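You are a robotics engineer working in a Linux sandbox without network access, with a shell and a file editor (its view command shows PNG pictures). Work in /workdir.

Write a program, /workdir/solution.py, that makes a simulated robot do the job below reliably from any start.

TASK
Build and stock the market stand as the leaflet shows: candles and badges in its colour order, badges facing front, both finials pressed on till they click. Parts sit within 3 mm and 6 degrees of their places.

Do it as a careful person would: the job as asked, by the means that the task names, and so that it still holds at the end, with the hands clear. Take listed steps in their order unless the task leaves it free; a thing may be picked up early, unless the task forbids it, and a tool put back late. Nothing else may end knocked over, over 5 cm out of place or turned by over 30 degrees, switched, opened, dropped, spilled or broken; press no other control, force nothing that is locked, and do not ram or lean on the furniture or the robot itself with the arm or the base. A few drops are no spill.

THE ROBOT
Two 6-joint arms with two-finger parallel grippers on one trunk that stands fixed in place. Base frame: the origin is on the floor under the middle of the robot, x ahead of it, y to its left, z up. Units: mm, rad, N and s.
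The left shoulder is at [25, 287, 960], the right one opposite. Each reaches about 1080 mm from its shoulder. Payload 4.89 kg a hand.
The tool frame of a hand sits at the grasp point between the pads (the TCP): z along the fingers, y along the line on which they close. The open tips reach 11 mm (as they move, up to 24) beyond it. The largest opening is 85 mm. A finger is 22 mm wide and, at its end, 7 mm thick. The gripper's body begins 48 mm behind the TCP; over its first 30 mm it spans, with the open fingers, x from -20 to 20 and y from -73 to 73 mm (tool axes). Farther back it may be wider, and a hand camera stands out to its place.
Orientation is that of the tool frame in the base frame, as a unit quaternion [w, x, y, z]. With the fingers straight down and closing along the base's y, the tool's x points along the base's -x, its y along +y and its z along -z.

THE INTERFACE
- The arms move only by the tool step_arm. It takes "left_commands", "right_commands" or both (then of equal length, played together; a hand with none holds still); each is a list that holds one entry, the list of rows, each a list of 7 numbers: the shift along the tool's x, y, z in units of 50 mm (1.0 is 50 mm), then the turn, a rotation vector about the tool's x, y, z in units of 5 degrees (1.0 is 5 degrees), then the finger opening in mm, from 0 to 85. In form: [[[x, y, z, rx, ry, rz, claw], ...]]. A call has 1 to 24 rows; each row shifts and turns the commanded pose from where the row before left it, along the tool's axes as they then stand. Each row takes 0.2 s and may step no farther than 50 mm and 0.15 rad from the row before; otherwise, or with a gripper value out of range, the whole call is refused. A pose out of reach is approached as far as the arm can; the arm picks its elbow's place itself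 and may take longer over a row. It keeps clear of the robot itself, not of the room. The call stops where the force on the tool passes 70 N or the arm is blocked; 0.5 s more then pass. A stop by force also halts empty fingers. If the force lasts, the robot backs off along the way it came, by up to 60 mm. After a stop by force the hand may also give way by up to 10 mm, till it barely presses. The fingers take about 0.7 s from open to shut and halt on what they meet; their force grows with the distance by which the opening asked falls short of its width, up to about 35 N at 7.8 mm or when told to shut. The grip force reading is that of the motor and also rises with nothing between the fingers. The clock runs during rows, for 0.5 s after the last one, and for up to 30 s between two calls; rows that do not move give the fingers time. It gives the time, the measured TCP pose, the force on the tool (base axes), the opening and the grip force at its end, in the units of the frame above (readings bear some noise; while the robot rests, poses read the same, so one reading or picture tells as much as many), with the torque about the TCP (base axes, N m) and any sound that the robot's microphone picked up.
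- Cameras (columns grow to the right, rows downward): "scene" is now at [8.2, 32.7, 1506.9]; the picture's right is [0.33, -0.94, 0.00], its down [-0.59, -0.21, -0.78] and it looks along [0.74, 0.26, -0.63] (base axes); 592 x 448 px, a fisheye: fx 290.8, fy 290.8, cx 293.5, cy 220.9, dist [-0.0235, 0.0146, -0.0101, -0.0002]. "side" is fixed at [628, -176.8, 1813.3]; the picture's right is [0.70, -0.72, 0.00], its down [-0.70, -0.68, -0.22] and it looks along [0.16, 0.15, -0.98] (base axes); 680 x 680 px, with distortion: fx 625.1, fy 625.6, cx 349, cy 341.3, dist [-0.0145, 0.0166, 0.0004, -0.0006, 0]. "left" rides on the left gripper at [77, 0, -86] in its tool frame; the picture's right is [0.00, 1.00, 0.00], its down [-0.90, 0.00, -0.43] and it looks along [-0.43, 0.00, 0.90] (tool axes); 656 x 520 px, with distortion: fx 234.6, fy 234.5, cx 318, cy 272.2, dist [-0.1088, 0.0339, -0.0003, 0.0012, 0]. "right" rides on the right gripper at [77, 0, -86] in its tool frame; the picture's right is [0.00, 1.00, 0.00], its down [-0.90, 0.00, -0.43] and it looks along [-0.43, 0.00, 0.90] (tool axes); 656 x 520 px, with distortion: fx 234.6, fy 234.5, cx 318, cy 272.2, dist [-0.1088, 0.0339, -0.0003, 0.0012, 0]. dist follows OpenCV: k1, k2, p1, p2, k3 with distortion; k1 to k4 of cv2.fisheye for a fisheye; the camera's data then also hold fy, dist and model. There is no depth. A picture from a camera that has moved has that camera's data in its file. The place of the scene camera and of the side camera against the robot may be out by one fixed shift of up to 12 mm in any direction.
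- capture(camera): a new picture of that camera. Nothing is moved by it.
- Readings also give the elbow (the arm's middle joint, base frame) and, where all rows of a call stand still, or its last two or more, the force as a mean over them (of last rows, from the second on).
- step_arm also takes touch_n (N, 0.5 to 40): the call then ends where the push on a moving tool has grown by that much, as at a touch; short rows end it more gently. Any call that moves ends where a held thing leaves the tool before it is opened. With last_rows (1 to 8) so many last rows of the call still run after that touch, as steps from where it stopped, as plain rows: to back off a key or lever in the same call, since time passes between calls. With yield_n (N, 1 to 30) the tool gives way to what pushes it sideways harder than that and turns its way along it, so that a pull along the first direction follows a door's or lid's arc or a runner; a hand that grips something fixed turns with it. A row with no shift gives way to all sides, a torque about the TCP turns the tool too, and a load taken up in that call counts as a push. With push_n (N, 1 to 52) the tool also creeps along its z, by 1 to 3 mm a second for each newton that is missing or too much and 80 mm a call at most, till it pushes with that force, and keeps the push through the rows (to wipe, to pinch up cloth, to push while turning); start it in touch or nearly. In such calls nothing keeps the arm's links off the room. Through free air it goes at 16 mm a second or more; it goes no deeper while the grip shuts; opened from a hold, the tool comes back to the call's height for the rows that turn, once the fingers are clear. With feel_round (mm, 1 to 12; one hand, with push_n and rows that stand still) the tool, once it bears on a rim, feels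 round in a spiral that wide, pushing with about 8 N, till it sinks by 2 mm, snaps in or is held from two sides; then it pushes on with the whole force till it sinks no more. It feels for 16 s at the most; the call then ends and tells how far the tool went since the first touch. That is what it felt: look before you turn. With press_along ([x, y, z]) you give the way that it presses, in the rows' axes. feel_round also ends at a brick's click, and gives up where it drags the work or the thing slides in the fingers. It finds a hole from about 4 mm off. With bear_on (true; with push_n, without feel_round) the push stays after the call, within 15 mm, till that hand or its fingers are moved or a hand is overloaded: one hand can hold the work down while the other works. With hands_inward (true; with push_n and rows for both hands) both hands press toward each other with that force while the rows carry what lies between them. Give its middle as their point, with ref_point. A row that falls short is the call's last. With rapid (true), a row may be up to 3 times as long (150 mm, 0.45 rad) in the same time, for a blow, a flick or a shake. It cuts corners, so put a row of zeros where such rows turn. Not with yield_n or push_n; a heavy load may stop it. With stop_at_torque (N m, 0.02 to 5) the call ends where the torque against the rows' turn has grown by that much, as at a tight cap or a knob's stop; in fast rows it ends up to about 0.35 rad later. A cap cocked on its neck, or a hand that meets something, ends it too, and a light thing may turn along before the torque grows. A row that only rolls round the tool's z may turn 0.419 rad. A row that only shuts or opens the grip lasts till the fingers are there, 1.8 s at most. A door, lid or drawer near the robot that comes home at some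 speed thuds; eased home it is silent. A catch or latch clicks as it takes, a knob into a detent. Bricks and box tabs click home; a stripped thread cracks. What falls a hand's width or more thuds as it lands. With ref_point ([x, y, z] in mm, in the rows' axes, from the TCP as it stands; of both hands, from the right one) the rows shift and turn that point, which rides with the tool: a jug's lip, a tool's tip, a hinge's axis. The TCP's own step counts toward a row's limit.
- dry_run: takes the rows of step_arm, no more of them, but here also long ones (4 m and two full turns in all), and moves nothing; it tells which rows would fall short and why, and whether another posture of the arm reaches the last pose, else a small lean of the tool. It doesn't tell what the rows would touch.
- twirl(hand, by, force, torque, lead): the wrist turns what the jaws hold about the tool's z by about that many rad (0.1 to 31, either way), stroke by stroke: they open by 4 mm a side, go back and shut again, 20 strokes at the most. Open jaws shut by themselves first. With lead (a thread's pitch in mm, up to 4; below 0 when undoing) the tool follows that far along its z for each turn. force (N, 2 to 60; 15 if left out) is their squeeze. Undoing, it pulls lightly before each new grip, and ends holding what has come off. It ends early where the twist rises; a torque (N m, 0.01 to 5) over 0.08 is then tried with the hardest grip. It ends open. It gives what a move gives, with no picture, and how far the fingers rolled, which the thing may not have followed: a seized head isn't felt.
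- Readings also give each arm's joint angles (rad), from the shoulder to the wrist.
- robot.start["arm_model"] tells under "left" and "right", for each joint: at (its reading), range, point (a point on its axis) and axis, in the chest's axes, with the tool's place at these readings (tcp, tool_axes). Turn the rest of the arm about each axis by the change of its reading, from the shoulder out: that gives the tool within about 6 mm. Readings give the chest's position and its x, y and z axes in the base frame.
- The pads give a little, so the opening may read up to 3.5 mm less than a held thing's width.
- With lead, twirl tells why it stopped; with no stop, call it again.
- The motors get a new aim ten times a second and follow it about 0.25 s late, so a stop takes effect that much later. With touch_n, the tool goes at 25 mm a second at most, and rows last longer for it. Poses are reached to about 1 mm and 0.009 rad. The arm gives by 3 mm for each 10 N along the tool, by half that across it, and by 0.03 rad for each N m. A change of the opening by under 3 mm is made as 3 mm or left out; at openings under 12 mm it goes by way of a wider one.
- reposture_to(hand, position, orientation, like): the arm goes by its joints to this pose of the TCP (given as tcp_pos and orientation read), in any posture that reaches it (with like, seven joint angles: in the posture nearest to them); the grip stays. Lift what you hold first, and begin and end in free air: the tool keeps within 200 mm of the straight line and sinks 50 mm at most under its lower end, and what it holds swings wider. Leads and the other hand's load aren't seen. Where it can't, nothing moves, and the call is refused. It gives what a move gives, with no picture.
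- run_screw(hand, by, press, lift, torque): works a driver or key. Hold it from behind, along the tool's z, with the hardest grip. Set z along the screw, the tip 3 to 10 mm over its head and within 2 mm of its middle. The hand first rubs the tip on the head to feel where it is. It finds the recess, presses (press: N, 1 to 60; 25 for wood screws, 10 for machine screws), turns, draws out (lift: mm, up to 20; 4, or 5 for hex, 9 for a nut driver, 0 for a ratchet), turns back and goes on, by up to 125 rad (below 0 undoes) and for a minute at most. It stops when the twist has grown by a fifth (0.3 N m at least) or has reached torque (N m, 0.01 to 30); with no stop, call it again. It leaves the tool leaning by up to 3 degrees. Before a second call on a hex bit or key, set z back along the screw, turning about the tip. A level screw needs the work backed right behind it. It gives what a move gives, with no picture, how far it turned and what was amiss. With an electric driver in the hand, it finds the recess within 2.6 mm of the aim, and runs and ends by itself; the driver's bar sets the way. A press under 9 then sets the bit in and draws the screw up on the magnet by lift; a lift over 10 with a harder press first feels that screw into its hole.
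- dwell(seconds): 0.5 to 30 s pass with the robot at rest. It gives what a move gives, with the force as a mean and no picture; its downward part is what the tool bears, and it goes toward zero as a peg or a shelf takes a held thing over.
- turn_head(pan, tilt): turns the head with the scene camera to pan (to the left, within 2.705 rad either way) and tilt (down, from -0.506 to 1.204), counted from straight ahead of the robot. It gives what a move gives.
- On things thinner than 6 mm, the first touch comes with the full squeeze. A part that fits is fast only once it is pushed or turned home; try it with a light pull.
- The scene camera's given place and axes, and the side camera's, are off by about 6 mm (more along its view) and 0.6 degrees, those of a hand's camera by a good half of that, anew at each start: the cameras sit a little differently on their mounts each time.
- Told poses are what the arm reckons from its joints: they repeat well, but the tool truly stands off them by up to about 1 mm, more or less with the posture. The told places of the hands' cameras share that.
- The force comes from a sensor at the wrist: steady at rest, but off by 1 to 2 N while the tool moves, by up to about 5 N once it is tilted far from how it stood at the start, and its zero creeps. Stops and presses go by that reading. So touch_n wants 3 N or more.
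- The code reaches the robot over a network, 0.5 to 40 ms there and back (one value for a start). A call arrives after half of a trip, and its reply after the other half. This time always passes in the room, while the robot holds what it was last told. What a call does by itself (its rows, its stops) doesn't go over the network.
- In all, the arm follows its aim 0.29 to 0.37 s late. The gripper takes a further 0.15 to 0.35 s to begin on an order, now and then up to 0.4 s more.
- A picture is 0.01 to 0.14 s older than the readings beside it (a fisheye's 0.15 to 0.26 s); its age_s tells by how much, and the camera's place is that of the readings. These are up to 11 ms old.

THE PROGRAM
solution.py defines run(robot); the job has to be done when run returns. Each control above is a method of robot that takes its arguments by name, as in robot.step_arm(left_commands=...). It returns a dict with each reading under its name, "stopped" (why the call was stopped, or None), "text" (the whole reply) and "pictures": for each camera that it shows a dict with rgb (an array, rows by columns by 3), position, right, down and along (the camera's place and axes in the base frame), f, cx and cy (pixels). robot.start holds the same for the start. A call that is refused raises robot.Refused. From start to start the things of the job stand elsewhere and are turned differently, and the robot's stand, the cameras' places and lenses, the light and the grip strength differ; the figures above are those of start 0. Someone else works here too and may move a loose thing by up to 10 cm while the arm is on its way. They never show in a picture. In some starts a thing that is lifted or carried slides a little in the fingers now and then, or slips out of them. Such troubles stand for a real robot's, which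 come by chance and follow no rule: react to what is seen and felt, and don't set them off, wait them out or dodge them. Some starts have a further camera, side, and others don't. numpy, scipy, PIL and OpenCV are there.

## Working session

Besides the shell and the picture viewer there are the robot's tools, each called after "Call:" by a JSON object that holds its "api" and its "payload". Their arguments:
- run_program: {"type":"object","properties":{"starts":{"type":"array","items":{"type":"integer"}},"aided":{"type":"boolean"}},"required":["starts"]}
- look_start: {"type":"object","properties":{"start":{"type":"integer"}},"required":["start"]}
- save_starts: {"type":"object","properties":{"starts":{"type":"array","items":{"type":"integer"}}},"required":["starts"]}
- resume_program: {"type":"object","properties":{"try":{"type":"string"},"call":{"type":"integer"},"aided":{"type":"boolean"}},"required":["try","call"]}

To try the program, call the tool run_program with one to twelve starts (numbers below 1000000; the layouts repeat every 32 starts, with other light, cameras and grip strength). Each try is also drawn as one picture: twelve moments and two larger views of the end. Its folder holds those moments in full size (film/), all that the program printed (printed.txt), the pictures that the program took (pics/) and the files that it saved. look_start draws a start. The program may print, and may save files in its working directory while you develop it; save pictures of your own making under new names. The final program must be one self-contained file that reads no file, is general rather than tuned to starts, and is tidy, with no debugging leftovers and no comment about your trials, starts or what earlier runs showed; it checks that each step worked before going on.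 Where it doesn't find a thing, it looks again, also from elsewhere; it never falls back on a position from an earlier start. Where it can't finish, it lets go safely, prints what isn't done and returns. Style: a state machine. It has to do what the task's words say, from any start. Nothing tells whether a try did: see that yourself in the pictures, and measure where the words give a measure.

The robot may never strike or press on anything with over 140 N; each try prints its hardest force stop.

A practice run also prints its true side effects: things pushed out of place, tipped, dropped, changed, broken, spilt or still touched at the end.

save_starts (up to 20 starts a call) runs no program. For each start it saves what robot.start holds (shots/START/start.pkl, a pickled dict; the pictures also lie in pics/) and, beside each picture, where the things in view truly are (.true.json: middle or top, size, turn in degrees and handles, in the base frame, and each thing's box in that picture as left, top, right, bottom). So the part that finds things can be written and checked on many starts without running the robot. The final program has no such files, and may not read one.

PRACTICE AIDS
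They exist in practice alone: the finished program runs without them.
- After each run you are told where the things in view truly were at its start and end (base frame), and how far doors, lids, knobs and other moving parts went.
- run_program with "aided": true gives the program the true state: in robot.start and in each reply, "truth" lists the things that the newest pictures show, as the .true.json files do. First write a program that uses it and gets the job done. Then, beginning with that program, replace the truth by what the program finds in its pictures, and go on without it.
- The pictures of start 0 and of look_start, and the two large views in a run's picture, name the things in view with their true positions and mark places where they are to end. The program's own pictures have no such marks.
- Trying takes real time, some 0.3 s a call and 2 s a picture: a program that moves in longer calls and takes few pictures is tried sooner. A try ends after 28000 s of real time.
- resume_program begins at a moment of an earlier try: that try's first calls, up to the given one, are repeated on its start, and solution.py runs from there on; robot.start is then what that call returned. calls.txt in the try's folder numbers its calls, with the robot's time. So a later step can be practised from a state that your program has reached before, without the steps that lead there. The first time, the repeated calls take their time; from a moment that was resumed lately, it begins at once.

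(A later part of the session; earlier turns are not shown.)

Call:
{"api": "run_program", "payload": {"starts": [180,181,182,183,184,185,186,187,188,189,190,191]}}

```text
start 180: the program ran to its end; ended at 784 s after 533 calls; force stops 0; side effects: none; picture: runs/019_start180/film.png
truly, at the start (base frame, mm): stall stand base middle [799.0, 25.0, 750.0], turned -30.0 degrees; stepped side middle [950.0, -290.0, 794.0], turned -90.0 degrees; stepped side middle [950.0, -345.0, 794.0], turned -90.0 degrees; badge shelf middle [898.0, 330.0, 762.0], turned 3.0 degrees; candle shelf middle [850.0, 430.0, 762.0], turned 0.0 degrees; badge card middle [757.0, -226.0, 772.0], turned -90.0 degrees; badge card middle [757.0, -342.0, 772.0], turned -90.0 degrees; badge card middle [757.0, -168.0, 772.0], turned -90.0 degrees; badge card middle [757.0, -284.0, 772.0], turned -90.0 degrees; stall candle middle [825.0, -284.0, 786.0], turned -90.0 degrees; stall candle middle [825.0, -168.0, 786.0], turned -90.0 degrees; stall candle middle [825.0, -342.0, 786.0], turned -90.0 degrees; stall candle middle [825.0, -226.0, 786.0], turned -90.0 degrees; sign post middle [995.0, -165.0, 809.0], turned -90.0 degrees; sign post middle [995.0, -225.0, 809.0], turned -90.0 degrees; stall sign middle [850.0, 265.0, 774.0], turned 0.0 degrees
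truly, at the end (base frame, mm): stall stand base middle [799.0, 25.0, 750.0], turned -30.0 degrees; stepped side middle [691.0, 88.0, 798.0], turned -30.0 degrees; stepped side middle [908.0, -36.0, 798.0], turned -30.0 degrees; badge shelf middle [814.0, 52.0, 838.0], turned -30.0 degrees; candle shelf middle [784.0, -1.0, 802.0], turned -30.0 degrees; badge card middle [754.0, 82.0, 863.0], turned -30.0 degrees; badge card middle [793.0, 60.0, 863.0], turned -30.0 degrees; badge card middle [831.0, 38.0, 863.0], turned -30.0 degrees; badge card middle [869.0, 16.0, 863.0], turned -30.0 degrees; stall candle middle [713.0, 39.0, 802.0], turned -60.0 degrees; stall candle middle [760.0, 12.0, 802.0], turned -30.0 degrees; stall candle middle [808.0, -15.0, 802.0], turned -36.0 degrees; stall candle middle [853.0, -41.0, 802.0], turned -44.0 degrees; sign post middle [901.0, 2.0, 896.0], turned -90.0 degrees; sign post middle [727.0, 102.0, 896.0], turned -88.0 degrees; stall sign middle [814.0, 52.0, 932.0], turned -30.0 degrees
The leaflet shows the badges blue, orange, purple, green and the candles yellow, purple, green, red.
The stand is built and stocked.
{'calls': 533, 't': 784.0, 'pics': 113} 1289 64

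start 181: the program ran to its end; ended at 888 s after 605 calls; force stops 0; side effects: none; picture: runs/019_start181/film.png
truly, at the start (base frame, mm): stall stand base middle [771.0, 76.0, 750.0], turned -19.0 degrees; stepped side middle [913.0, -292.0, 794.0], turned -89.0 degrees; stepped side middle [914.0, -347.0, 794.0], turned -89.0 degrees; badge shelf middle [800.0, 340.0, 762.0], turned 0.0 degrees; candle shelf middle [740.0, 435.0, 761.0], turned -6.0 degrees; badge card middle [720.0, -230.0, 772.0], turned -89.0 degrees; badge card middle [722.0, -346.0, 772.0], turned -89.0 degrees; badge card middle [719.0, -172.0, 772.0], turned -89.0 degrees; badge card middle [721.0, -288.0, 772.0], turned -89.0 degrees; stall candle middle [788.0, -287.0, 786.0], turned -89.0 degrees; stall candle middle [787.0, -171.0, 786.0], turned -89.0 degrees; stall candle middle [789.0, -345.0, 786.0], turned -89.0 degrees; stall candle middle [788.0, -229.0, 786.0], turned -89.0 degrees; sign post middle [957.0, -166.0, 809.0], turned -89.0 degrees; sign post middle [957.0, -226.0, 809.0], turned -89.0 degrees; stall sign middle [800.0, 265.0, 774.0], turned 0.0 degrees
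truly, at the end (base frame, mm): stall stand base middle [751.0, -20.0, 750.0], turned -8.0 degrees; stepped side middle [628.0, -1.0, 798.0], turned -8.0 degrees; stepped side middle [875.0, -38.0, 798.0], turned -8.0 degrees; badge shelf middle [755.0, 10.0, 838.0], turned -8.0 degrees; candle shelf middle [747.0, -50.0, 802.0], turned -8.0 degrees; badge card middle [689.0, 16.0, 863.0], turned -8.0 degrees; badge card middle [732.0, 9.0, 863.0], turned -8.0 degrees; badge card middle [776.0, 3.0, 863.0], turned -8.0 degrees; badge card middle [819.0, -3.0, 863.0], turned -8.0 degrees; stall candle middle [666.0, -38.0, 802.0], turned -38.0 degrees; stall candle middle [720.0, -46.0, 802.0], turned -9.0 degrees; stall candle middle [774.0, -55.0, 802.0], turned -9.0 degrees; stall candle middle [827.0, -63.0, 802.0], turned -24.0 degrees; sign post middle [854.0, -5.0, 896.0], turned -98.0 degrees; sign post middle [656.0, 25.0, 896.0], turned -84.0 degrees; stall sign middle [756.0, 10.0, 932.0], turned -9.0 degrees
The leaflet shows the badges blue, orange, purple, green and the candles yellow, purple, green, red.
teal badge shelf: the part slipped out of the fingers
The stand is built and stocked.
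{'calls': 605, 't': 887.5, 'pics': 127} 1362 82

start 182: the program ran to its end; ended at 892 s after 618 calls; force stops 0; side effects: none; picture: runs/019_start182/film.png
truly, at the start (base frame, mm): stall stand base middle [754.0, 39.0, 750.0], turned 2.0 degrees; stepped side middle [880.0, -298.0, 794.0], turned -91.0 degrees; stepped side middle [878.0, -353.0, 794.0], turned -91.0 degrees; badge shelf middle [802.0, 329.0, 762.0], turned -1.0 degrees; candle shelf middle [804.0, 419.0, 762.0], turned -1.0 degrees; badge card middle [688.0, -230.0, 772.0], turned -91.0 degrees; badge card middle [686.0, -346.0, 772.0], turned -91.0 degrees; badge card middle [690.0, -172.0, 772.0], turned -91.0 degrees; badge card middle [687.0, -288.0, 772.0], turned -91.0 degrees; stall candle middle [755.0, -289.0, 786.0], turned -91.0 degrees; stall candle middle [757.0, -173.0, 786.0], turned -91.0 degrees; stall candle middle [754.0, -347.0, 786.0], turned -91.0 degrees; stall candle middle [756.0, -231.0, 786.0], turned -91.0 degrees; sign post middle [927.0, -174.0, 809.0], turned -91.0 degrees; sign post middle [926.0, -234.0, 809.0], turned -91.0 degrees; stall sign middle [800.0, 254.0, 774.0], turned -1.0 degrees
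truly, at the end (base frame, mm): stall stand base middle [754.0, 39.0, 750.0], turned 2.0 degrees; stepped side middle [629.0, 34.0, 798.0], turned 3.0 degrees; stepped side middle [879.0, 45.0, 798.0], turned 3.0 degrees; badge shelf middle [753.0, 70.0, 838.0], turned 3.0 degrees; candle shelf middle [756.0, 10.0, 802.0], turned 3.0 degrees; badge card middle [686.0, 63.0, 863.0], turned 3.0 degrees; badge card middle [730.0, 65.0, 863.0], turned 3.0 degrees; badge card middle [774.0, 67.0, 863.0], turned 3.0 degrees; badge card middle [818.0, 69.0, 863.0], turned 3.0 degrees; stall candle middle [674.0, 6.0, 802.0], turned -28.0 degrees; stall candle middle [729.0, 8.0, 802.0], turned 3.0 degrees; stall candle middle [783.0, 10.0, 802.0], turned 3.0 degrees; stall candle middle [837.0, 13.0, 802.0], turned -12.0 degrees; sign post middle [853.0, 74.0, 896.0], turned -73.0 degrees; sign post middle [653.0, 65.0, 896.0], turned -132.0 degrees; stall sign middle [753.0, 69.0, 932.0], turned 2.0 degrees
The leaflet shows the badges blue, orange, purple, green and the candles yellow, purple, green, red.
cream sign: the part does not go in
The stand is built and stocked.
{'calls': 618, 't': 891.9, 'pics': 120} 1462 66

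start 183: the program ran to its end; ended at 765 s after 539 calls; force stops 0; side effects: none; picture: runs/019_start183/film.png
truly, at the start (base frame, mm): stall stand base middle [792.0, -112.0, 750.0], turned 9.0 degrees; stepped side middle [896.0, -403.0, 794.0], turned -92.0 degrees; stepped side middle [894.0, -458.0, 794.0], turned -92.0 degrees; badge shelf middle [736.0, 226.0, 761.0], turned -5.0 degrees; candle shelf middle [800.0, 330.0, 762.0], turned 0.0 degrees; badge card middle [706.0, -333.0, 772.0], turned -92.0 degrees; badge card middle [702.0, -449.0, 772.0], turned -92.0 degrees; badge card middle [707.0, -275.0, 772.0], turned -92.0 degrees; badge card middle [704.0, -391.0, 772.0], turned -92.0 degrees; stall candle middle [771.0, -393.0, 786.0], turned -92.0 degrees; stall candle middle [775.0, -277.0, 786.0], turned -92.0 degrees; stall candle middle [770.0, -451.0, 786.0], turned -92.0 degrees; stall candle middle [773.0, -335.0, 786.0], turned -92.0 degrees; sign post middle [945.0, -280.0, 809.0], turned -92.0 degrees; sign post middle [943.0, -340.0, 809.0], turned -92.0 degrees; stall sign middle [800.0, 165.0, 774.0], turned 0.0 degrees
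truly, at the end (base frame, mm): stall stand base middle [792.0, -112.0, 750.0], turned 9.0 degrees; stepped side middle [668.0, -130.0, 798.0], turned 9.0 degrees; stepped side middle [915.0, -92.0, 798.0], turned 9.0 degrees; badge shelf middle [787.0, -81.0, 838.0], turned 9.0 degrees; candle shelf middle [796.0, -141.0, 802.0], turned 9.0 degrees; badge card middle [722.0, -95.0, 863.0], turned 9.0 degrees; badge card middle [765.0, -88.0, 863.0], turned 9.0 degrees; badge card middle [808.0, -82.0, 863.0], turned 9.0 degrees; badge card middle [852.0, -75.0, 863.0], turned 9.0 degrees; stall candle middle [715.0, -153.0, 802.0], turned -22.0 degrees; stall candle middle [769.0, -146.0, 802.0], turned 9.0 degrees; stall candle middle [823.0, -138.0, 802.0], turned 24.0 degrees; stall candle middle [876.0, -129.0, 802.0], turned -21.0 degrees; sign post middle [886.0, -66.0, 896.0], turned -66.0 degrees; sign post middle [688.0, -97.0, 896.0], turned -126.0 degrees; stall sign middle [787.0, -81.0, 932.0], turned 9.0 degrees
The leaflet shows the badges blue, orange, purple, green and the candles yellow, purple, green, red.
The stand is built and stocked.
{'calls': 539, 't': 765.1, 'pics': 111} 1230 56

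start 184: the program ran to its end; ended at 893 s after 622 calls; force stops 0; side effects: none; picture: runs/019_start184/film.png
truly, at the start (base frame, mm): stall stand base middle [752.0, 62.0, 750.0], turned 167.0 degrees; stepped side middle [900.0, -240.0, 794.0], turned -90.0 degrees; stepped side middle [900.0, -295.0, 794.0], turned -90.0 degrees; badge shelf middle [780.0, 358.0, 762.0], turned -18.0 degrees; candle shelf middle [807.0, 444.0, 762.0], turned -18.0 degrees; badge card middle [707.0, -176.0, 772.0], turned -90.0 degrees; badge card middle [707.0, -292.0, 772.0], turned -90.0 degrees; badge card middle [707.0, -118.0, 772.0], turned -90.0 degrees; badge card middle [707.0, -234.0, 772.0], turned -90.0 degrees; stall candle middle [775.0, -234.0, 786.0], turned -90.0 degrees; stall candle middle [775.0, -118.0, 786.0], turned -90.0 degrees; stall candle middle [775.0, -292.0, 786.0], turned -90.0 degrees; stall candle middle [775.0, -176.0, 786.0], turned -90.0 degrees; sign post middle [945.0, -115.0, 809.0], turned -90.0 degrees; sign post middle [945.0, -175.0, 809.0], turned -90.0 degrees; stall sign middle [757.0, 287.0, 774.0], turned -18.0 degrees
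truly, at the end (base frame, mm): stall stand base middle [665.0, 81.0, 750.0], turned -89.0 degrees; stepped side middle [663.0, 206.0, 798.0], turned -89.0 degrees; stepped side middle [669.0, -44.0, 798.0], turned -89.0 degrees; badge shelf middle [696.0, 81.0, 838.0], turned -89.0 degrees; candle shelf middle [635.0, 79.0, 802.0], turned -89.0 degrees; badge card middle [690.0, 147.0, 863.0], turned -89.0 degrees; badge card middle [692.0, 103.0, 863.0], turned -89.0 degrees; badge card middle [693.0, 59.0, 863.0], turned -89.0 degrees; badge card middle [694.0, 15.0, 863.0], turned -89.0 degrees; stall candle middle [633.0, 160.0, 802.0], turned -59.0 degrees; stall candle middle [634.0, 106.0, 802.0], turned -59.0 degrees; stall candle middle [635.0, 52.0, 802.0], turned -59.0 degrees; stall candle middle [637.0, -1.0, 802.0], turned -74.0 degrees; sign post middle [699.0, -19.0, 896.0], turned -95.0 degrees; sign post middle [694.0, 181.0, 896.0], turned -30.0 degrees; stall sign middle [696.0, 81.0, 932.0], turned -89.0 degrees
The leaflet shows the badges blue, orange, purple, green and the candles yellow, purple, green, red.
brown side: the side is not where it was
The stand is built and stocked.
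{'calls': 622, 't': 892.7, 'pics': 128} 1353 80

start 185: the program ran to its end; ended at 844 s after 595 calls; force stops 0; side effects: none; picture: runs/019_start185/film.png
truly, at the start (base frame, mm): stall stand base middle [739.0, 122.0, 750.0], turned 142.0 degrees; stepped side middle [900.0, -240.0, 794.0], turned -90.0 degrees; stepped side middle [900.0, -295.0, 794.0], turned -90.0 degrees; badge shelf middle [800.0, 390.0, 762.0], turned 0.0 degrees; candle shelf middle [800.0, 480.0, 762.0], turned 0.0 degrees; badge card middle [707.0, -176.0, 772.0], turned -90.0 degrees; badge card middle [707.0, -292.0, 772.0], turned -90.0 degrees; badge card middle [707.0, -118.0, 772.0], turned -90.0 degrees; badge card middle [707.0, -234.0, 772.0], turned -90.0 degrees; stall candle middle [775.0, -234.0, 786.0], turned -90.0 degrees; stall candle middle [775.0, -118.0, 786.0], turned -90.0 degrees; stall candle middle [775.0, -292.0, 786.0], turned -90.0 degrees; stall candle middle [775.0, -176.0, 786.0], turned -90.0 degrees; sign post middle [945.0, -115.0, 809.0], turned -90.0 degrees; sign post middle [945.0, -175.0, 809.0], turned -90.0 degrees; stall sign middle [800.0, 315.0, 774.0], turned 0.0 degrees
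truly, at the end (base frame, mm): stall stand base middle [737.0, 103.0, 750.0], turned -98.0 degrees; stepped side middle [719.0, -21.0, 798.0], turned -98.0 degrees; stepped side middle [755.0, 226.0, 798.0], turned -98.0 degrees; badge shelf middle [767.0, 98.0, 838.0], turned -98.0 degrees; candle shelf middle [707.0, 107.0, 802.0], turned -98.0 degrees; badge card middle [773.0, 165.0, 863.0], turned -98.0 degrees; badge card middle [766.0, 120.0, 863.0], turned -98.0 degrees; badge card middle [760.0, 77.0, 863.0], turned -98.0 degrees; badge card middle [754.0, 33.0, 863.0], turned -98.0 degrees; stall candle middle [720.0, 187.0, 802.0], turned -83.0 degrees; stall candle middle [710.0, 133.0, 802.0], turned -83.0 degrees; stall candle middle [702.0, 79.0, 802.0], turned -83.0 degrees; stall candle middle [695.0, 25.0, 802.0], turned -83.0 degrees; sign post middle [753.0, -1.0, 896.0], turned -68.0 degrees; sign post middle [781.0, 197.0, 896.0], turned -53.0 degrees; stall sign middle [768.0, 98.0, 932.0], turned -98.0 degrees
The leaflet shows the badges blue, orange, purple, green and the candles yellow, purple, green, red.
The stand is built and stocked.
{'calls': 595, 't': 844.2, 'pics': 119} 1329 60

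start 186: the program ran to its end; ended at 925 s after 658 calls; force stops 0; side effects: none; picture: runs/019_start186/film.png
truly, at the start (base frame, mm): stall stand base middle [891.0, 50.0, 750.0], turned -172.0 degrees; stepped side middle [984.0, -299.0, 794.0], turned -91.0 degrees; stepped side middle [982.0, -354.0, 794.0], turned -91.0 degrees; badge shelf middle [905.0, 337.0, 762.0], turned 3.0 degrees; candle shelf middle [900.0, 427.0, 762.0], turned 3.0 degrees; badge card middle [793.0, -231.0, 772.0], turned -91.0 degrees; badge card middle [790.0, -346.0, 772.0], turned -91.0 degrees; badge card middle [794.0, -173.0, 772.0], turned -91.0 degrees; badge card middle [791.0, -288.0, 772.0], turned -91.0 degrees; stall candle middle [859.0, -290.0, 786.0], turned -91.0 degrees; stall candle middle [862.0, -174.0, 786.0], turned -91.0 degrees; stall candle middle [858.0, -348.0, 786.0], turned -91.0 degrees; stall candle middle [860.0, -232.0, 786.0], turned -91.0 degrees; sign post middle [1032.0, -175.0, 809.0], turned -91.0 degrees; sign post middle [1030.0, -235.0, 809.0], turned -91.0 degrees; stall sign middle [859.0, 233.0, 772.0], turned -174.0 degrees
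truly, at the end (base frame, mm): stall stand base middle [786.0, 32.0, 750.0], turned -89.0 degrees; stepped side middle [786.0, 157.0, 798.0], turned -90.0 degrees; stepped side middle [788.0, -93.0, 798.0], turned -90.0 degrees; badge shelf middle [816.0, 32.0, 838.0], turned -90.0 degrees; candle shelf middle [756.0, 32.0, 802.0], turned -89.0 degrees; badge card middle [812.0, 97.0, 863.0], turned -90.0 degrees; badge card middle [812.0, 53.0, 863.0], turned -90.0 degrees; badge card middle [813.0, 10.0, 863.0], turned -90.0 degrees; badge card middle [813.0, -35.0, 863.0], turned -90.0 degrees; stall candle middle [755.0, 112.0, 802.0], turned -74.0 degrees; stall candle middle [756.0, 58.0, 802.0], turned -59.0 degrees; stall candle middle [756.0, 4.0, 802.0], turned -74.0 degrees; stall candle middle [756.0, -50.0, 802.0], turned -75.0 degrees; sign post middle [817.0, -68.0, 896.0], turned -78.0 degrees; sign post middle [816.0, 132.0, 896.0], turned -58.0 degrees; stall sign middle [816.0, 32.0, 932.0], turned 91.0 degrees
The leaflet shows the badges blue, orange, purple, green and the candles yellow, purple, green, red.
cream sign: the part does not go in
The stand is built and stocked.
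{'calls': 658, 't': 924.8, 'pics': 124} 1507 67

start 187: the program ran to its end; ended at 838 s after 598 calls; force stops 0; side effects: none; picture: runs/019_start187/film.png
truly, at the start (base frame, mm): stall stand base middle [800.0, 54.0, 750.0], turned 172.0 degrees; stepped side middle [908.0, -244.0, 794.0], turned -90.0 degrees; stepped side middle [907.0, -299.0, 794.0], turned -90.0 degrees; badge shelf middle [756.0, 352.0, 762.0], turned 20.0 degrees; candle shelf middle [825.0, 459.0, 762.0], turned -164.0 degrees; badge card middle [715.0, -180.0, 772.0], turned -90.0 degrees; badge card middle [715.0, -296.0, 772.0], turned -90.0 degrees; badge card middle [715.0, -122.0, 772.0], turned -90.0 degrees; badge card middle [715.0, -238.0, 772.0], turned -90.0 degrees; stall candle middle [783.0, -238.0, 786.0], turned -90.0 degrees; stall candle middle [783.0, -122.0, 786.0], turned -90.0 degrees; stall candle middle [782.0, -296.0, 786.0], turned -90.0 degrees; stall candle middle [783.0, -180.0, 786.0], turned -90.0 degrees; sign post middle [953.0, -119.0, 809.0], turned -90.0 degrees; sign post middle [953.0, -179.0, 809.0], turned -90.0 degrees; stall sign middle [781.0, 282.0, 774.0], turned 20.0 degrees
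truly, at the end (base frame, mm): stall stand base middle [739.0, 73.0, 750.0], turned 142.0 degrees; stepped side middle [640.0, 149.0, 798.0], turned 142.0 degrees; stepped side middle [837.0, -5.0, 798.0], turned 142.0 degrees; badge shelf middle [719.0, 48.0, 838.0], turned -38.0 degrees; candle shelf middle [757.0, 95.0, 802.0], turned 142.0 degrees; badge card middle [774.0, 11.0, 863.0], turned 142.0 degrees; badge card middle [739.0, 38.0, 863.0], turned 142.0 degrees; badge card middle [704.0, 65.0, 863.0], turned 142.0 degrees; badge card middle [669.0, 92.0, 863.0], turned 142.0 degrees; stall candle middle [820.0, 45.0, 802.0], turned -38.0 degrees; stall candle middle [778.0, 78.0, 802.0], turned -39.0 degrees; stall candle middle [735.0, 111.0, 802.0], turned -38.0 degrees; stall candle middle [692.0, 144.0, 802.0], turned -53.0 degrees; sign post middle [640.0, 110.0, 896.0], turned -83.0 degrees; sign post middle [798.0, -13.0, 896.0], turned -143.0 degrees; stall sign middle [719.0, 48.0, 932.0], turned -38.0 degrees
The leaflet shows the badges blue, orange, purple, green and the candles yellow, purple, green, red.
The stand is built and stocked.
{'calls': 598, 't': 838.2, 'pics': 118} 1342 64

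start 188: the program ran to its end; ended at 1023 s after 645 calls; force stops 0; side effects: none; picture: runs/019_start188/film.png
truly, at the start (base frame, mm): stall stand base middle [873.0, 49.0, 750.0], turned 105.0 degrees; stepped side middle [950.0, -290.0, 794.0], turned -90.0 degrees; stepped side middle [950.0, -345.0, 794.0], turned -90.0 degrees; badge shelf middle [850.0, 340.0, 762.0], turned 0.0 degrees; candle shelf middle [881.0, 420.0, 762.0], turned -178.0 degrees; badge card middle [757.0, -226.0, 772.0], turned -90.0 degrees; badge card middle [757.0, -342.0, 772.0], turned -90.0 degrees; badge card middle [757.0, -168.0, 772.0], turned -90.0 degrees; badge card middle [757.0, -284.0, 772.0], turned -90.0 degrees; stall candle middle [825.0, -284.0, 786.0], turned -90.0 degrees; stall candle middle [825.0, -168.0, 786.0], turned -90.0 degrees; stall candle middle [825.0, -342.0, 786.0], turned -90.0 degrees; stall candle middle [825.0, -226.0, 786.0], turned -90.0 degrees; sign post middle [995.0, -165.0, 809.0], turned -90.0 degrees; sign post middle [995.0, -225.0, 809.0], turned -90.0 degrees; stall sign middle [850.0, 265.0, 774.0], turned 0.0 degrees
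truly, at the end (base frame, mm): stall stand base middle [765.0, 56.0, 750.0], turned -92.0 degrees; stepped side middle [770.0, 181.0, 798.0], turned -92.0 degrees; stepped side middle [761.0, -69.0, 798.0], turned -92.0 degrees; badge shelf middle [795.0, 55.0, 838.0], turned -92.0 degrees; candle shelf middle [735.0, 57.0, 802.0], turned 88.0 degrees; badge card middle [793.0, 121.0, 863.0], turned -92.0 degrees; badge card middle [792.0, 76.0, 863.0], turned -92.0 degrees; badge card middle [792.0, 34.0, 863.0], turned -92.0 degrees; badge card middle [789.0, -11.0, 863.0], turned -92.0 degrees; stall candle middle [737.0, 138.0, 803.0], turned -62.0 degrees; stall candle middle [735.0, 85.0, 802.0], turned -77.0 degrees; stall candle middle [733.0, 30.0, 802.0], turned -77.0 degrees; stall candle middle [732.0, -24.0, 802.0], turned -82.0 degrees; sign post middle [798.0, 155.0, 896.0], turned -61.0 degrees; sign post middle [1039.0, 109.0, 747.0], turned -170.0 degrees; stall sign middle [850.0, 265.0, 774.0], turned 0.0 degrees
The leaflet shows the badges blue, orange, purple, green and the candles yellow, purple, green, red.
brown side: the part slipped out of the fingers
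amber post: the part slipped out of the fingers
amber post: no grip reaches both the part and its place
amber post: no grip reaches both the part and its place
amber post: no grip reaches both the part and its place
amber post: no grip reaches both the part and its place
amber post: no grip reaches both the part and its place
amber post: no grip reaches both the part and its place
amber post: no grip reaches both the part and its place
amber post: no grip reaches both the part and its place
amber post: no grip reaches both the part and its place
amber post: no grip reaches both the part and its place
Not done: amber post, cream sign, red finial, red finial
{'calls': 645, 't': 1023.1, 'pics': 146} 1483 149

start 189: the program ran to its end; ended at 1217 s after 831 calls; force stops 0; side effects: none; picture: runs/019_start189/film.png
truly, at the start (base frame, mm): stall stand base middle [818.0, 34.0, 750.0], turned 176.0 degrees; stepped side middle [952.0, -351.0, 794.0], turned -93.0 degrees; stepped side middle [949.0, -406.0, 794.0], turned -93.0 degrees; badge shelf middle [850.0, 290.0, 762.0], turned 0.0 degrees; candle shelf middle [850.0, 380.0, 762.0], turned 0.0 degrees; badge card middle [763.0, -277.0, 772.0], turned -93.0 degrees; badge card middle [756.0, -393.0, 772.0], turned -93.0 degrees; badge card middle [766.0, -219.0, 772.0], turned -93.0 degrees; badge card middle [760.0, -335.0, 772.0], turned -93.0 degrees; stall candle middle [827.0, -338.0, 786.0], turned -93.0 degrees; stall candle middle [834.0, -223.0, 786.0], turned -93.0 degrees; stall candle middle [824.0, -396.0, 786.0], turned -93.0 degrees; stall candle middle [830.0, -280.0, 786.0], turned -93.0 degrees; sign post middle [1003.0, -229.0, 809.0], turned -93.0 degrees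; sign post middle [1000.0, -289.0, 809.0], turned -93.0 degrees; stall sign middle [850.0, 215.0, 774.0], turned 0.0 degrees
truly, at the end (base frame, mm): stall stand base middle [757.0, -6.0, 750.0], turned -95.0 degrees; stepped side middle [769.0, 118.0, 798.0], turned -95.0 degrees; stepped side middle [746.0, -131.0, 798.0], turned -95.0 degrees; badge shelf middle [787.0, -9.0, 838.0], turned -95.0 degrees; candle shelf middle [727.0, -3.0, 802.0], turned -95.0 degrees; badge card middle [789.0, 56.0, 863.0], turned -95.0 degrees; badge card middle [785.0, 12.0, 863.0], turned -95.0 degrees; badge card middle [782.0, -32.0, 863.0], turned -95.0 degrees; badge card middle [777.0, -75.0, 863.0], turned -95.0 degrees; stall candle middle [734.0, 77.0, 802.0], turned -80.0 degrees; stall candle middle [729.0, 22.0, 802.0], turned -80.0 degrees; stall candle middle [724.0, -31.0, 802.0], turned -80.0 degrees; stall candle middle [719.0, -84.0, 802.0], turned -80.0 degrees; sign post middle [778.0, -109.0, 896.0], turned -80.0 degrees; sign post middle [797.0, 91.0, 896.0], turned -50.0 degrees; stall sign middle [788.0, -9.0, 932.0], turned -95.0 degrees
The leaflet shows the badges blue, orange, purple, green and the candles yellow, purple, green, red.
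cream sign: the part does not go in
red finial: the finial is not where it was
red finial: the fingers did not close on the part
red finial: the fingers did not close on the part
red finial: the fingers did not close on the part
The stand is built and stocked.
{'calls': 831, 't': 1216.8, 'pics': 168} 1763 102

start 190: the program ran to its end; ended at 1033 s after 699 calls; force stops 0; side effects: none; picture: runs/019_start190/film.png
truly, at the start (base frame, mm): stall stand base middle [797.0, 118.0, 750.0], turned 37.0 degrees; stepped side middle [881.0, -254.0, 794.0], turned -93.0 degrees; stepped side middle [878.0, -308.0, 794.0], turned -93.0 degrees; badge shelf middle [800.0, 390.0, 762.0], turned 0.0 degrees; candle shelf middle [800.0, 480.0, 762.0], turned 0.0 degrees; badge card middle [691.0, -180.0, 772.0], turned -93.0 degrees; badge card middle [686.0, -296.0, 772.0], turned -93.0 degrees; badge card middle [694.0, -123.0, 772.0], turned -93.0 degrees; badge card middle [689.0, -238.0, 772.0], turned -93.0 degrees; stall candle middle [756.0, -242.0, 786.0], turned -93.0 degrees; stall candle middle [762.0, -126.0, 786.0], turned -93.0 degrees; stall candle middle [753.0, -300.0, 786.0], turned -93.0 degrees; stall candle middle [759.0, -184.0, 786.0], turned -93.0 degrees; sign post middle [932.0, -131.0, 809.0], turned -93.0 degrees; sign post middle [929.0, -191.0, 809.0], turned -93.0 degrees; stall sign middle [800.0, 315.0, 774.0], turned 0.0 degrees
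truly, at the end (base frame, mm): stall stand base middle [736.0, 23.0, 750.0], turned -3.0 degrees; stepped side middle [862.0, 18.0, 798.0], turned -3.0 degrees; stepped side middle [612.0, 30.0, 798.0], turned -3.0 degrees; badge shelf middle [739.0, 54.0, 838.0], turned -3.0 degrees; candle shelf middle [735.0, -6.0, 802.0], turned -3.0 degrees; badge card middle [672.0, 53.0, 863.0], turned -3.0 degrees; badge card middle [716.0, 51.0, 863.0], turned -3.0 degrees; badge card middle [761.0, 49.0, 863.0], turned -3.0 degrees; badge card middle [805.0, 47.0, 863.0], turned -3.0 degrees; stall candle middle [653.0, -3.0, 802.0], turned -12.0 degrees; stall candle middle [708.0, -6.0, 802.0], turned -3.0 degrees; stall candle middle [761.0, -9.0, 802.0], turned -18.0 degrees; stall candle middle [816.0, -11.0, 802.0], turned -18.0 degrees; sign post middle [838.0, 50.0, 896.0], turned -78.0 degrees; sign post middle [639.0, 59.0, 896.0], turned -92.0 degrees; stall sign middle [739.0, 54.0, 932.0], turned -2.0 degrees
The leaflet shows the badges blue, orange, purple, green and the candles yellow, purple, green, red.
teal badge shelf: the part slipped out of the fingers
purple badge: the part slipped out of the fingers
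green candle: the part does not go in
The stand is built and stocked.
{'calls': 699, 't': 1033.4, 'pics': 143} 1557 82

start 191: the program ran to its end; ended at 756 s after 547 calls; force stops 0; side effects: none; picture: runs/019_start191/film.png
truly, at the start (base frame, mm): stall stand base middle [739.0, 56.0, 750.0], turned -139.0 degrees; stepped side middle [900.0, -290.0, 794.0], turned -90.0 degrees; stepped side middle [900.0, -345.0, 794.0], turned -90.0 degrees; badge shelf middle [796.0, 331.0, 762.0], turned -1.0 degrees; candle shelf middle [798.0, 421.0, 762.0], turned -1.0 degrees; badge card middle [707.0, -226.0, 772.0], turned -90.0 degrees; badge card middle [707.0, -342.0, 772.0], turned -90.0 degrees; badge card middle [707.0, -168.0, 772.0], turned -90.0 degrees; badge card middle [707.0, -284.0, 772.0], turned -90.0 degrees; stall candle middle [775.0, -284.0, 786.0], turned -90.0 degrees; stall candle middle [775.0, -168.0, 786.0], turned -90.0 degrees; stall candle middle [775.0, -342.0, 786.0], turned -90.0 degrees; stall candle middle [775.0, -226.0, 786.0], turned -90.0 degrees; sign post middle [945.0, -165.0, 809.0], turned -90.0 degrees; sign post middle [945.0, -225.0, 809.0], turned -90.0 degrees; stall sign middle [794.0, 256.0, 774.0], turned -1.0 degrees
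truly, at the end (base frame, mm): stall stand base middle [698.0, 54.0, 750.0], turned -100.0 degrees; stepped side middle [721.0, 177.0, 798.0], turned -100.0 degrees; stepped side middle [677.0, -69.0, 798.0], turned -100.0 degrees; badge shelf middle [728.0, 48.0, 838.0], turned -100.0 degrees; candle shelf middle [669.0, 59.0, 802.0], turned -100.0 degrees; badge card middle [736.0, 113.0, 863.0], turned -100.0 degrees; badge card middle [728.0, 70.0, 863.0], turned -100.0 degrees; badge card middle [721.0, 27.0, 863.0], turned -100.0 degrees; badge card middle [714.0, -17.0, 863.0], turned -100.0 degrees; stall candle middle [682.0, 139.0, 802.0], turned -85.0 degrees; stall candle middle [673.0, 85.0, 802.0], turned -85.0 degrees; stall candle middle [664.0, 33.0, 802.0], turned -85.0 degrees; stall candle middle [654.0, -21.0, 802.0], turned -85.0 degrees; sign post middle [711.0, -50.0, 896.0], turned -55.0 degrees; sign post middle [746.0, 146.0, 896.0], turned -56.0 degrees; stall sign middle [728.0, 48.0, 932.0], turned -100.0 degrees
The leaflet shows the badges blue, orange, purple, green and the candles yellow, purple, green, red.
The stand is built and stocked.
{'calls': 547, 't': 756.5, 'pics': 114} 1180 62
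```

```bash
cd /workdir && cat dev/lg.sh; ls runs/019_start188 runs/019_start188/film; grep -n "slipped\|TROUBLE" runs/019_start188/log.txt | head -20; bash dev/lg.sh 019_start188 480 600 | cut -c1-200 | head -60
```

```text
#!/bin/bash
# lg.sh RUN FROM TO : compact log by call number
awk -v a=${2:-0} -v b=${3:-99999} '/^\[/{n=substr($1,2)+0} !/^\. /{ if(n>=a&&n<=b) print}' /workdir/runs/$1/log.txt | sed 's/ p[0-9]*\]/]/; s/  */ /g; s/\[ /[/g; s/ \]/]/g; s/-0\. /0 /g; s/\. / /g; s/\.\]/]/g; s/-0\]/0]/g; s/; the commanded pose.*//' | cut -c1-190
runs/019_start188:
calls.txt
film
film.png
log.txt
pics
printed.txt
record.pkl
record1.pkl
solution.py

runs/019_start188/film:
00_0s.png
01_39s.png
02_87s.png
03_128s.png
04_183s.png
05_264s.png
06_333s.png
07_459s.png
08_633s.png
09_781s.png
10_916s.png
11_1023s.png
86:[109 183s p25] TROUBLE bring the part slipped out of the fingers
391:[465 674s p97] TROUBLE bring the part slipped out of the fingers
441:[537 795s p110] TROUBLE nudge no grip reaches both the part and its place
449:[555 828s p114] TROUBLE nudge no grip reaches both the part and its place
457:[572 863s p118] TROUBLE nudge no grip reaches both the part and its place
464:[582 880s p122] TROUBLE nudge no grip reaches both the part and its place
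471:[592 901s p126] TROUBLE nudge no grip reaches both the part and its place
478:[602 924s p130] TROUBLE nudge no grip reaches both the part and its place
485:[612 945s p134] TROUBLE nudge no grip reaches both the part and its place
492:[622 967s p138] TROUBLE nudge no grip reaches both the part and its place
499:[632 989s p142] TROUBLE nudge no grip reaches both the part and its place
506:[642 1010s p146] TROUBLE nudge no grip reaches both the part and its place
[483 696s] search [851.6 53.8 985.1] 0.0 (4, 22)
[493 717s] found [1037.3 110.6 746.1] [-0.1 1 0] [0.9 0.1 -0.5]
[493 717s] == amber post right [0 24 0] 0.8 base
[505 740s] grasp 14.0 [0.1 0.1 0.1] [0.2 -0.1 0.9]
[510 748s] sight part [0.8 -0.1 -0.9 0 0.2 0] (54, 60) root [-1 0.7 -0.1] 0.87
[512 749s] sight part [-0.2 -0.2 0.3 -0.1 -0.3 0] (55, 60) root [0 -0.4 0] 0.8
[514 754s] sink 8 [0.3 3.6 11.6] TOUCH [0 0 1.3]
[515 754s] sight part [-0.1 0.2 -0.1 0.2 0.8 0] (52, 60) root [-0.2 0.3 0] 0.83
[515 754s] gauge [0 0.3 -0.5 0.4 0 0] off [0 4.7 11 0.5 0 0.1] (54, 63)
[521 762s] sink 9 [0.8 0.4 -0.4] [-0.7 -0.5 8.6]
[527 768s] verify [-0.3 0.1 -0.3 0.1 0 0] (97, 114) 0.93
[534 791s] nudge left [135 -30 0] [0 -12 0] 0 [0.8 0 1] [0.5 1.6 1.3]
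[537 795s] TROUBLE nudge no grip reaches both the part and its place
[540 802s] again base [764.7 55.6 740] -91.8 [0.6 -0.7 0 0 0 0.1] 1 0.72
[548 813s] search [1037.1 109.1 744.2] 0.99 (381, 420)
[552 825s] nudge left [135 -30 0] [0 -12 0] 0 [-0.3 0 0.4] [0.3 1.5 1.6]
[555 828s] TROUBLE nudge no grip reaches both the part and its place
[558 836s] again base [764.8 55.3 740] -91.8 [0.3 0 0 0 0 0] 1 0.82
[565 846s] search [1036.4 108.7 744.2] 0.99 (385, 417)
[569 859s] nudge left [112 -45 0] [11.1 4.6 0] 0 [0.6 0.1 -0.4] [0.6 2.7 2]
[572 863s] TROUBLE nudge no grip reaches both the part and its place
[575 870s] again base [764.8 55.2 740] -91.9 [0.1 0 0 0 0 -0.1] 1 0.75
[582 880s] search [1040.8 109.4 743.5] 0.99 (374, 416)
[582 880s] TROUBLE nudge no grip reaches both the part and its place
[585 891s] again base [764.8 55.2 740] -91.8 [0 0 0 0 0 0.1] 1 0.79
[592 901s] search [1041.1 109 743] 0.99 (376, 415)
[592 901s] TROUBLE nudge no grip reaches both the part and its place
[595 914s] again base [764.4 55.3 740] -91.8 [-0.1 -0.4 0 0 0 0] 1 0.8
```

View /workdir/runs/019_start188/film.png

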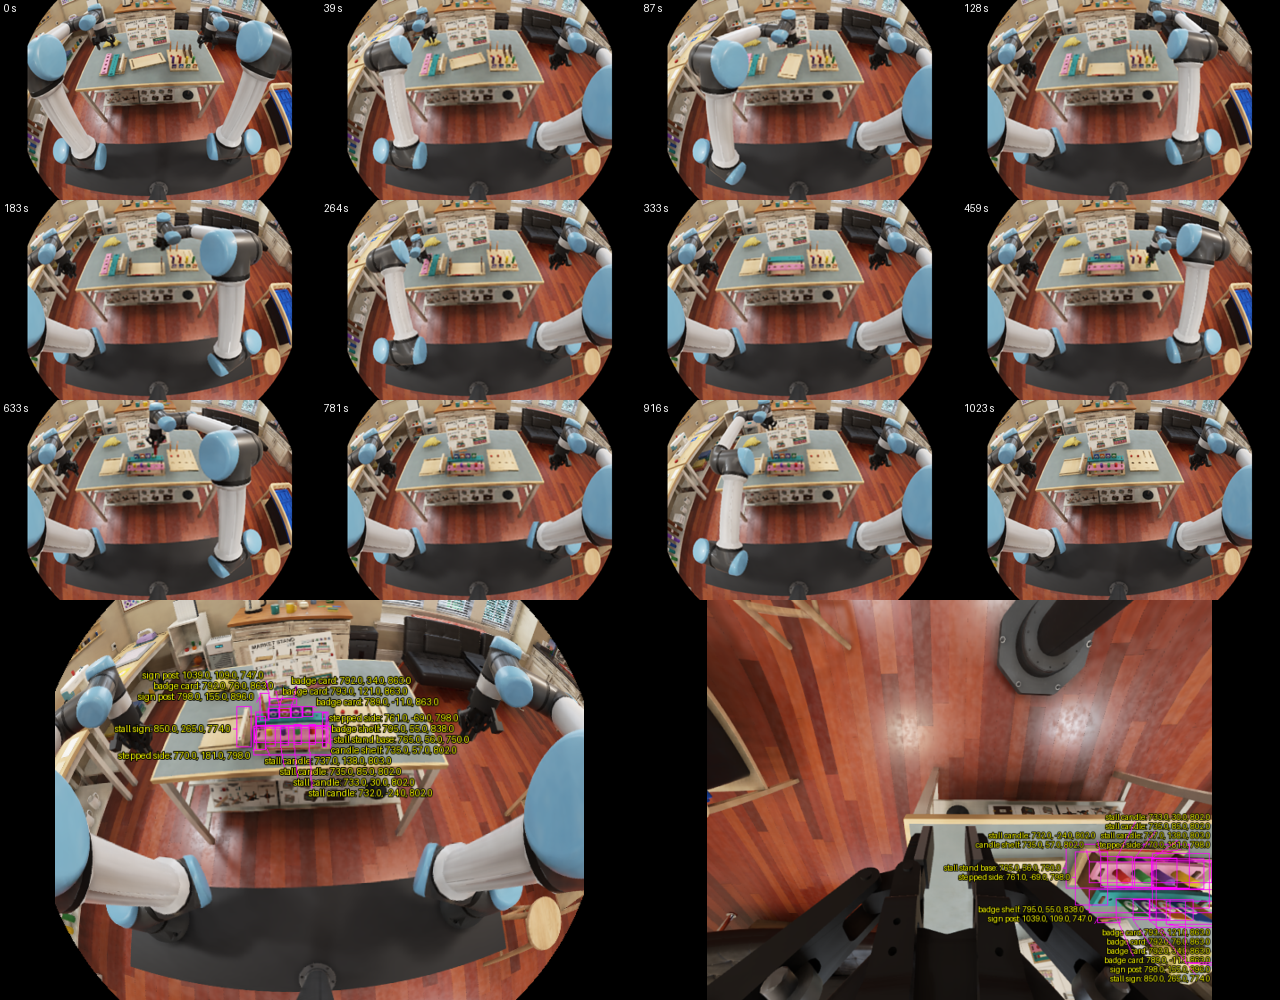

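```bash
cd /workdir && cat dev/pic.py | head -30; cat dev/st.py; cat /tmp/h5.py | head -40; python dev/pic.py 019_start188:544 019_start188:548 019_start188:582 019_start188:578
```

```text
# pic.py RUN:CALL ... : raw pictures in a grid
import sys,pickle,glob,cv2,numpy as np
def rec(name):
    out=[]
    for path in sorted(glob.glob(f'/workdir/runs/{name}/record*.pkl')):
        with open(path,'rb') as f:
            try:
                while True: out.append(pickle.load(f))
            except EOFError: pass
    return out
ims=[];C={}
for a in sys.argv[1:]:
    r,c=a.split(':'); R=C.setdefault(r,None) or rec(r); C[r]=R; c=int(c)
    while not R[c].get('pictures') or R[c].get('call')!='capture': c-=1
    p=list(R[c]['pictures'].values())[0]; im=cv2.imdecode(np.frombuffer(p['rgb'],np.uint8),1)[:,:,::-1].copy()
    cv2.putText(im,f'{r}:{c}',(5,18),0,.6,(0,0,255),2); ims.append(im)
n=2 if len(ims)<=4 else 3
while len(ims)%n: ims.append(ims[0]*0)
cv2.imwrite('/workdir/v/a.png',np.vstack([np.hstack(ims[i:i+n]) for i in range(0,len(ims),n)]))
exec(open('/workdir/dev/lib.py').read()); OFFLINE=0; log=lambda *a,**k:None
_ST={}
def states(run):
    if run not in _ST: _ST[run]=pickle.load(open(f'/workdir/dev/st/{run}.pkl','rb'))+(unpack(pickle.load(open(f'/workdir/runs/{run}/record.pkl','rb'))),)
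    return _ST[run]
def job_at(run,call,what='choose'):
    out,room,st=states(run); c=next(x for x in out if x['what']==what and x['call']>=call)
    r=R0(st); r.Refused=KeyError; J=Job(r); hands={h.name:h for h in J.hands}
    for n,(m,g,t) in c['hands'].items(): h=hands[n]; h.mount,h.gain,h.tool=m,g,t
    J.things=T=[Thing(k,col,P_) for k,col,P_,*_ in c['things']]; J.tray_places={}
    for t,(_,_,_,p,h,pv,pl,hm,tp) in zip(T,c['things']):
        t.parent=None if p is None else T[p]; t.holder=hands.get(h); t.pivot,t.play,t.home=pv,pl,hm
        if tp is not None: J.tray_places[t]=tp
    J.base,J.tray,J.leaflet=T[:3]; J.parts=T[3:]; J.area=c['area']; J.call=c['call']
    J.room_at=lambda s: room[tuple(np.moveaxis(np.clip(np.round((np.asarray(s)[...,:2]-(WORK_AREA[0][0],WORK_AREA[1][0]))/CELL).astype(int),0,np.array(room.shape)-1),-1,0))]
    J.steps=[]
    for s in leaflet_steps(J.base,'blue orange purple green'.split(),'yellow purple green red'.split()):
        for name,place,p in c['steps']:
            if name==str(s) and np.allclose(place,s.place): s.part=None if p is None else T[p]; J.steps.append(s)
    J.seen=[]
    for call,n,op,w in c['views']:
        v=View(hands[n],unpack(record(run)[call])['pictures'][n],op); v.wobble=w; J.seen.append(v)
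    return J,T[c['part']]
COL={'wood':(170,210,230),'cream':(220,240,240),'brown':(30,60,110),'amber':(30,130,210),'teal':(160,160,0),'pink':(220,170,240),'red':(0,0,220),'orange':(0,120,255),'yellow':(0,220,240),'green':(0,170,0),'blue':(220,60,0),'purple':(200,40,140)}
def sketch(J,part,solids=(),r=130,k=1.6,text=''):
    """top view round the part; x up, y left"""
    n=int(2*r*k); im=np.full((n,n,3),170,np.uint8); m=part.middle()
    px=lambda p:np.int32(np.round(np.c_[(m[1]-p[:,1]+r)*k,(m[0]-p[:,0]+r)*k]))
    bx=[(carry(t.world(),b[:3]+CORNERS*b[3:]),COL[t.colour]) for t in J.things for b in t.shape.boxes]
    for c,col in sorted(bx,key=lambda o:o[0][:,2].max()):
        h=cv2.convexHull(px(c)); cv2.fillConvexPoly(im,h,col); cv2.polylines(im,[h],True,(60,60,60))
    for T,bs,col in solids:
        for b in bs: cv2.polylines(im,[cv2.convexHull(px(carry(T,b[:3]+CORNERS*b[3:])))],True,col)
    cv2.putText(im,text,(3,14),0,.45,(0,0,0),1); im[0]=im[:,0]=0; return im
exec(open('/workdir/dev/st.py').read())
ims=[]
for run,call in eval(sys.argv[1]):
    J,part=job_at(f'017_start{run}',call); t=time.time()
    if not part.parent: rest(part,J.things)
    nx=J.choose(); p=J.plan; S=[]
    if nx==J.nudge:
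        n=plan_nudge(part,J.hands,J.things,J.area,1); txt='NONE'
        if n: h,T,sk,d=n; txt=f'nudge {h.name[0]} {tool_angles(T).round()[:2]} {sk}'; S=[(T,finger_boxes(0),(0,0,255)),(pose(d)@part.world(),part.shape.boxes,(255,255,255))]
    else:
        a=part.world()@p.pick_turn@p.grip.pose; S=[(a,finger_boxes(p.grip.opening),(0,0,0)),(a,HAND_BODY[[0,2]],(255,0,0))]
        txt=('turn' if J.goal is not None else J.step.root.kind)+f' w{p.grip.width} l{180-lean_of(a):.0f} c{p.cost:.0f}'
    ims.append(sketch(J,part,S,text=f"{run}:{J.call} {txt} {time.time()-t:.0f}s",r=140,k=1.2))
grid(ims,3)
```

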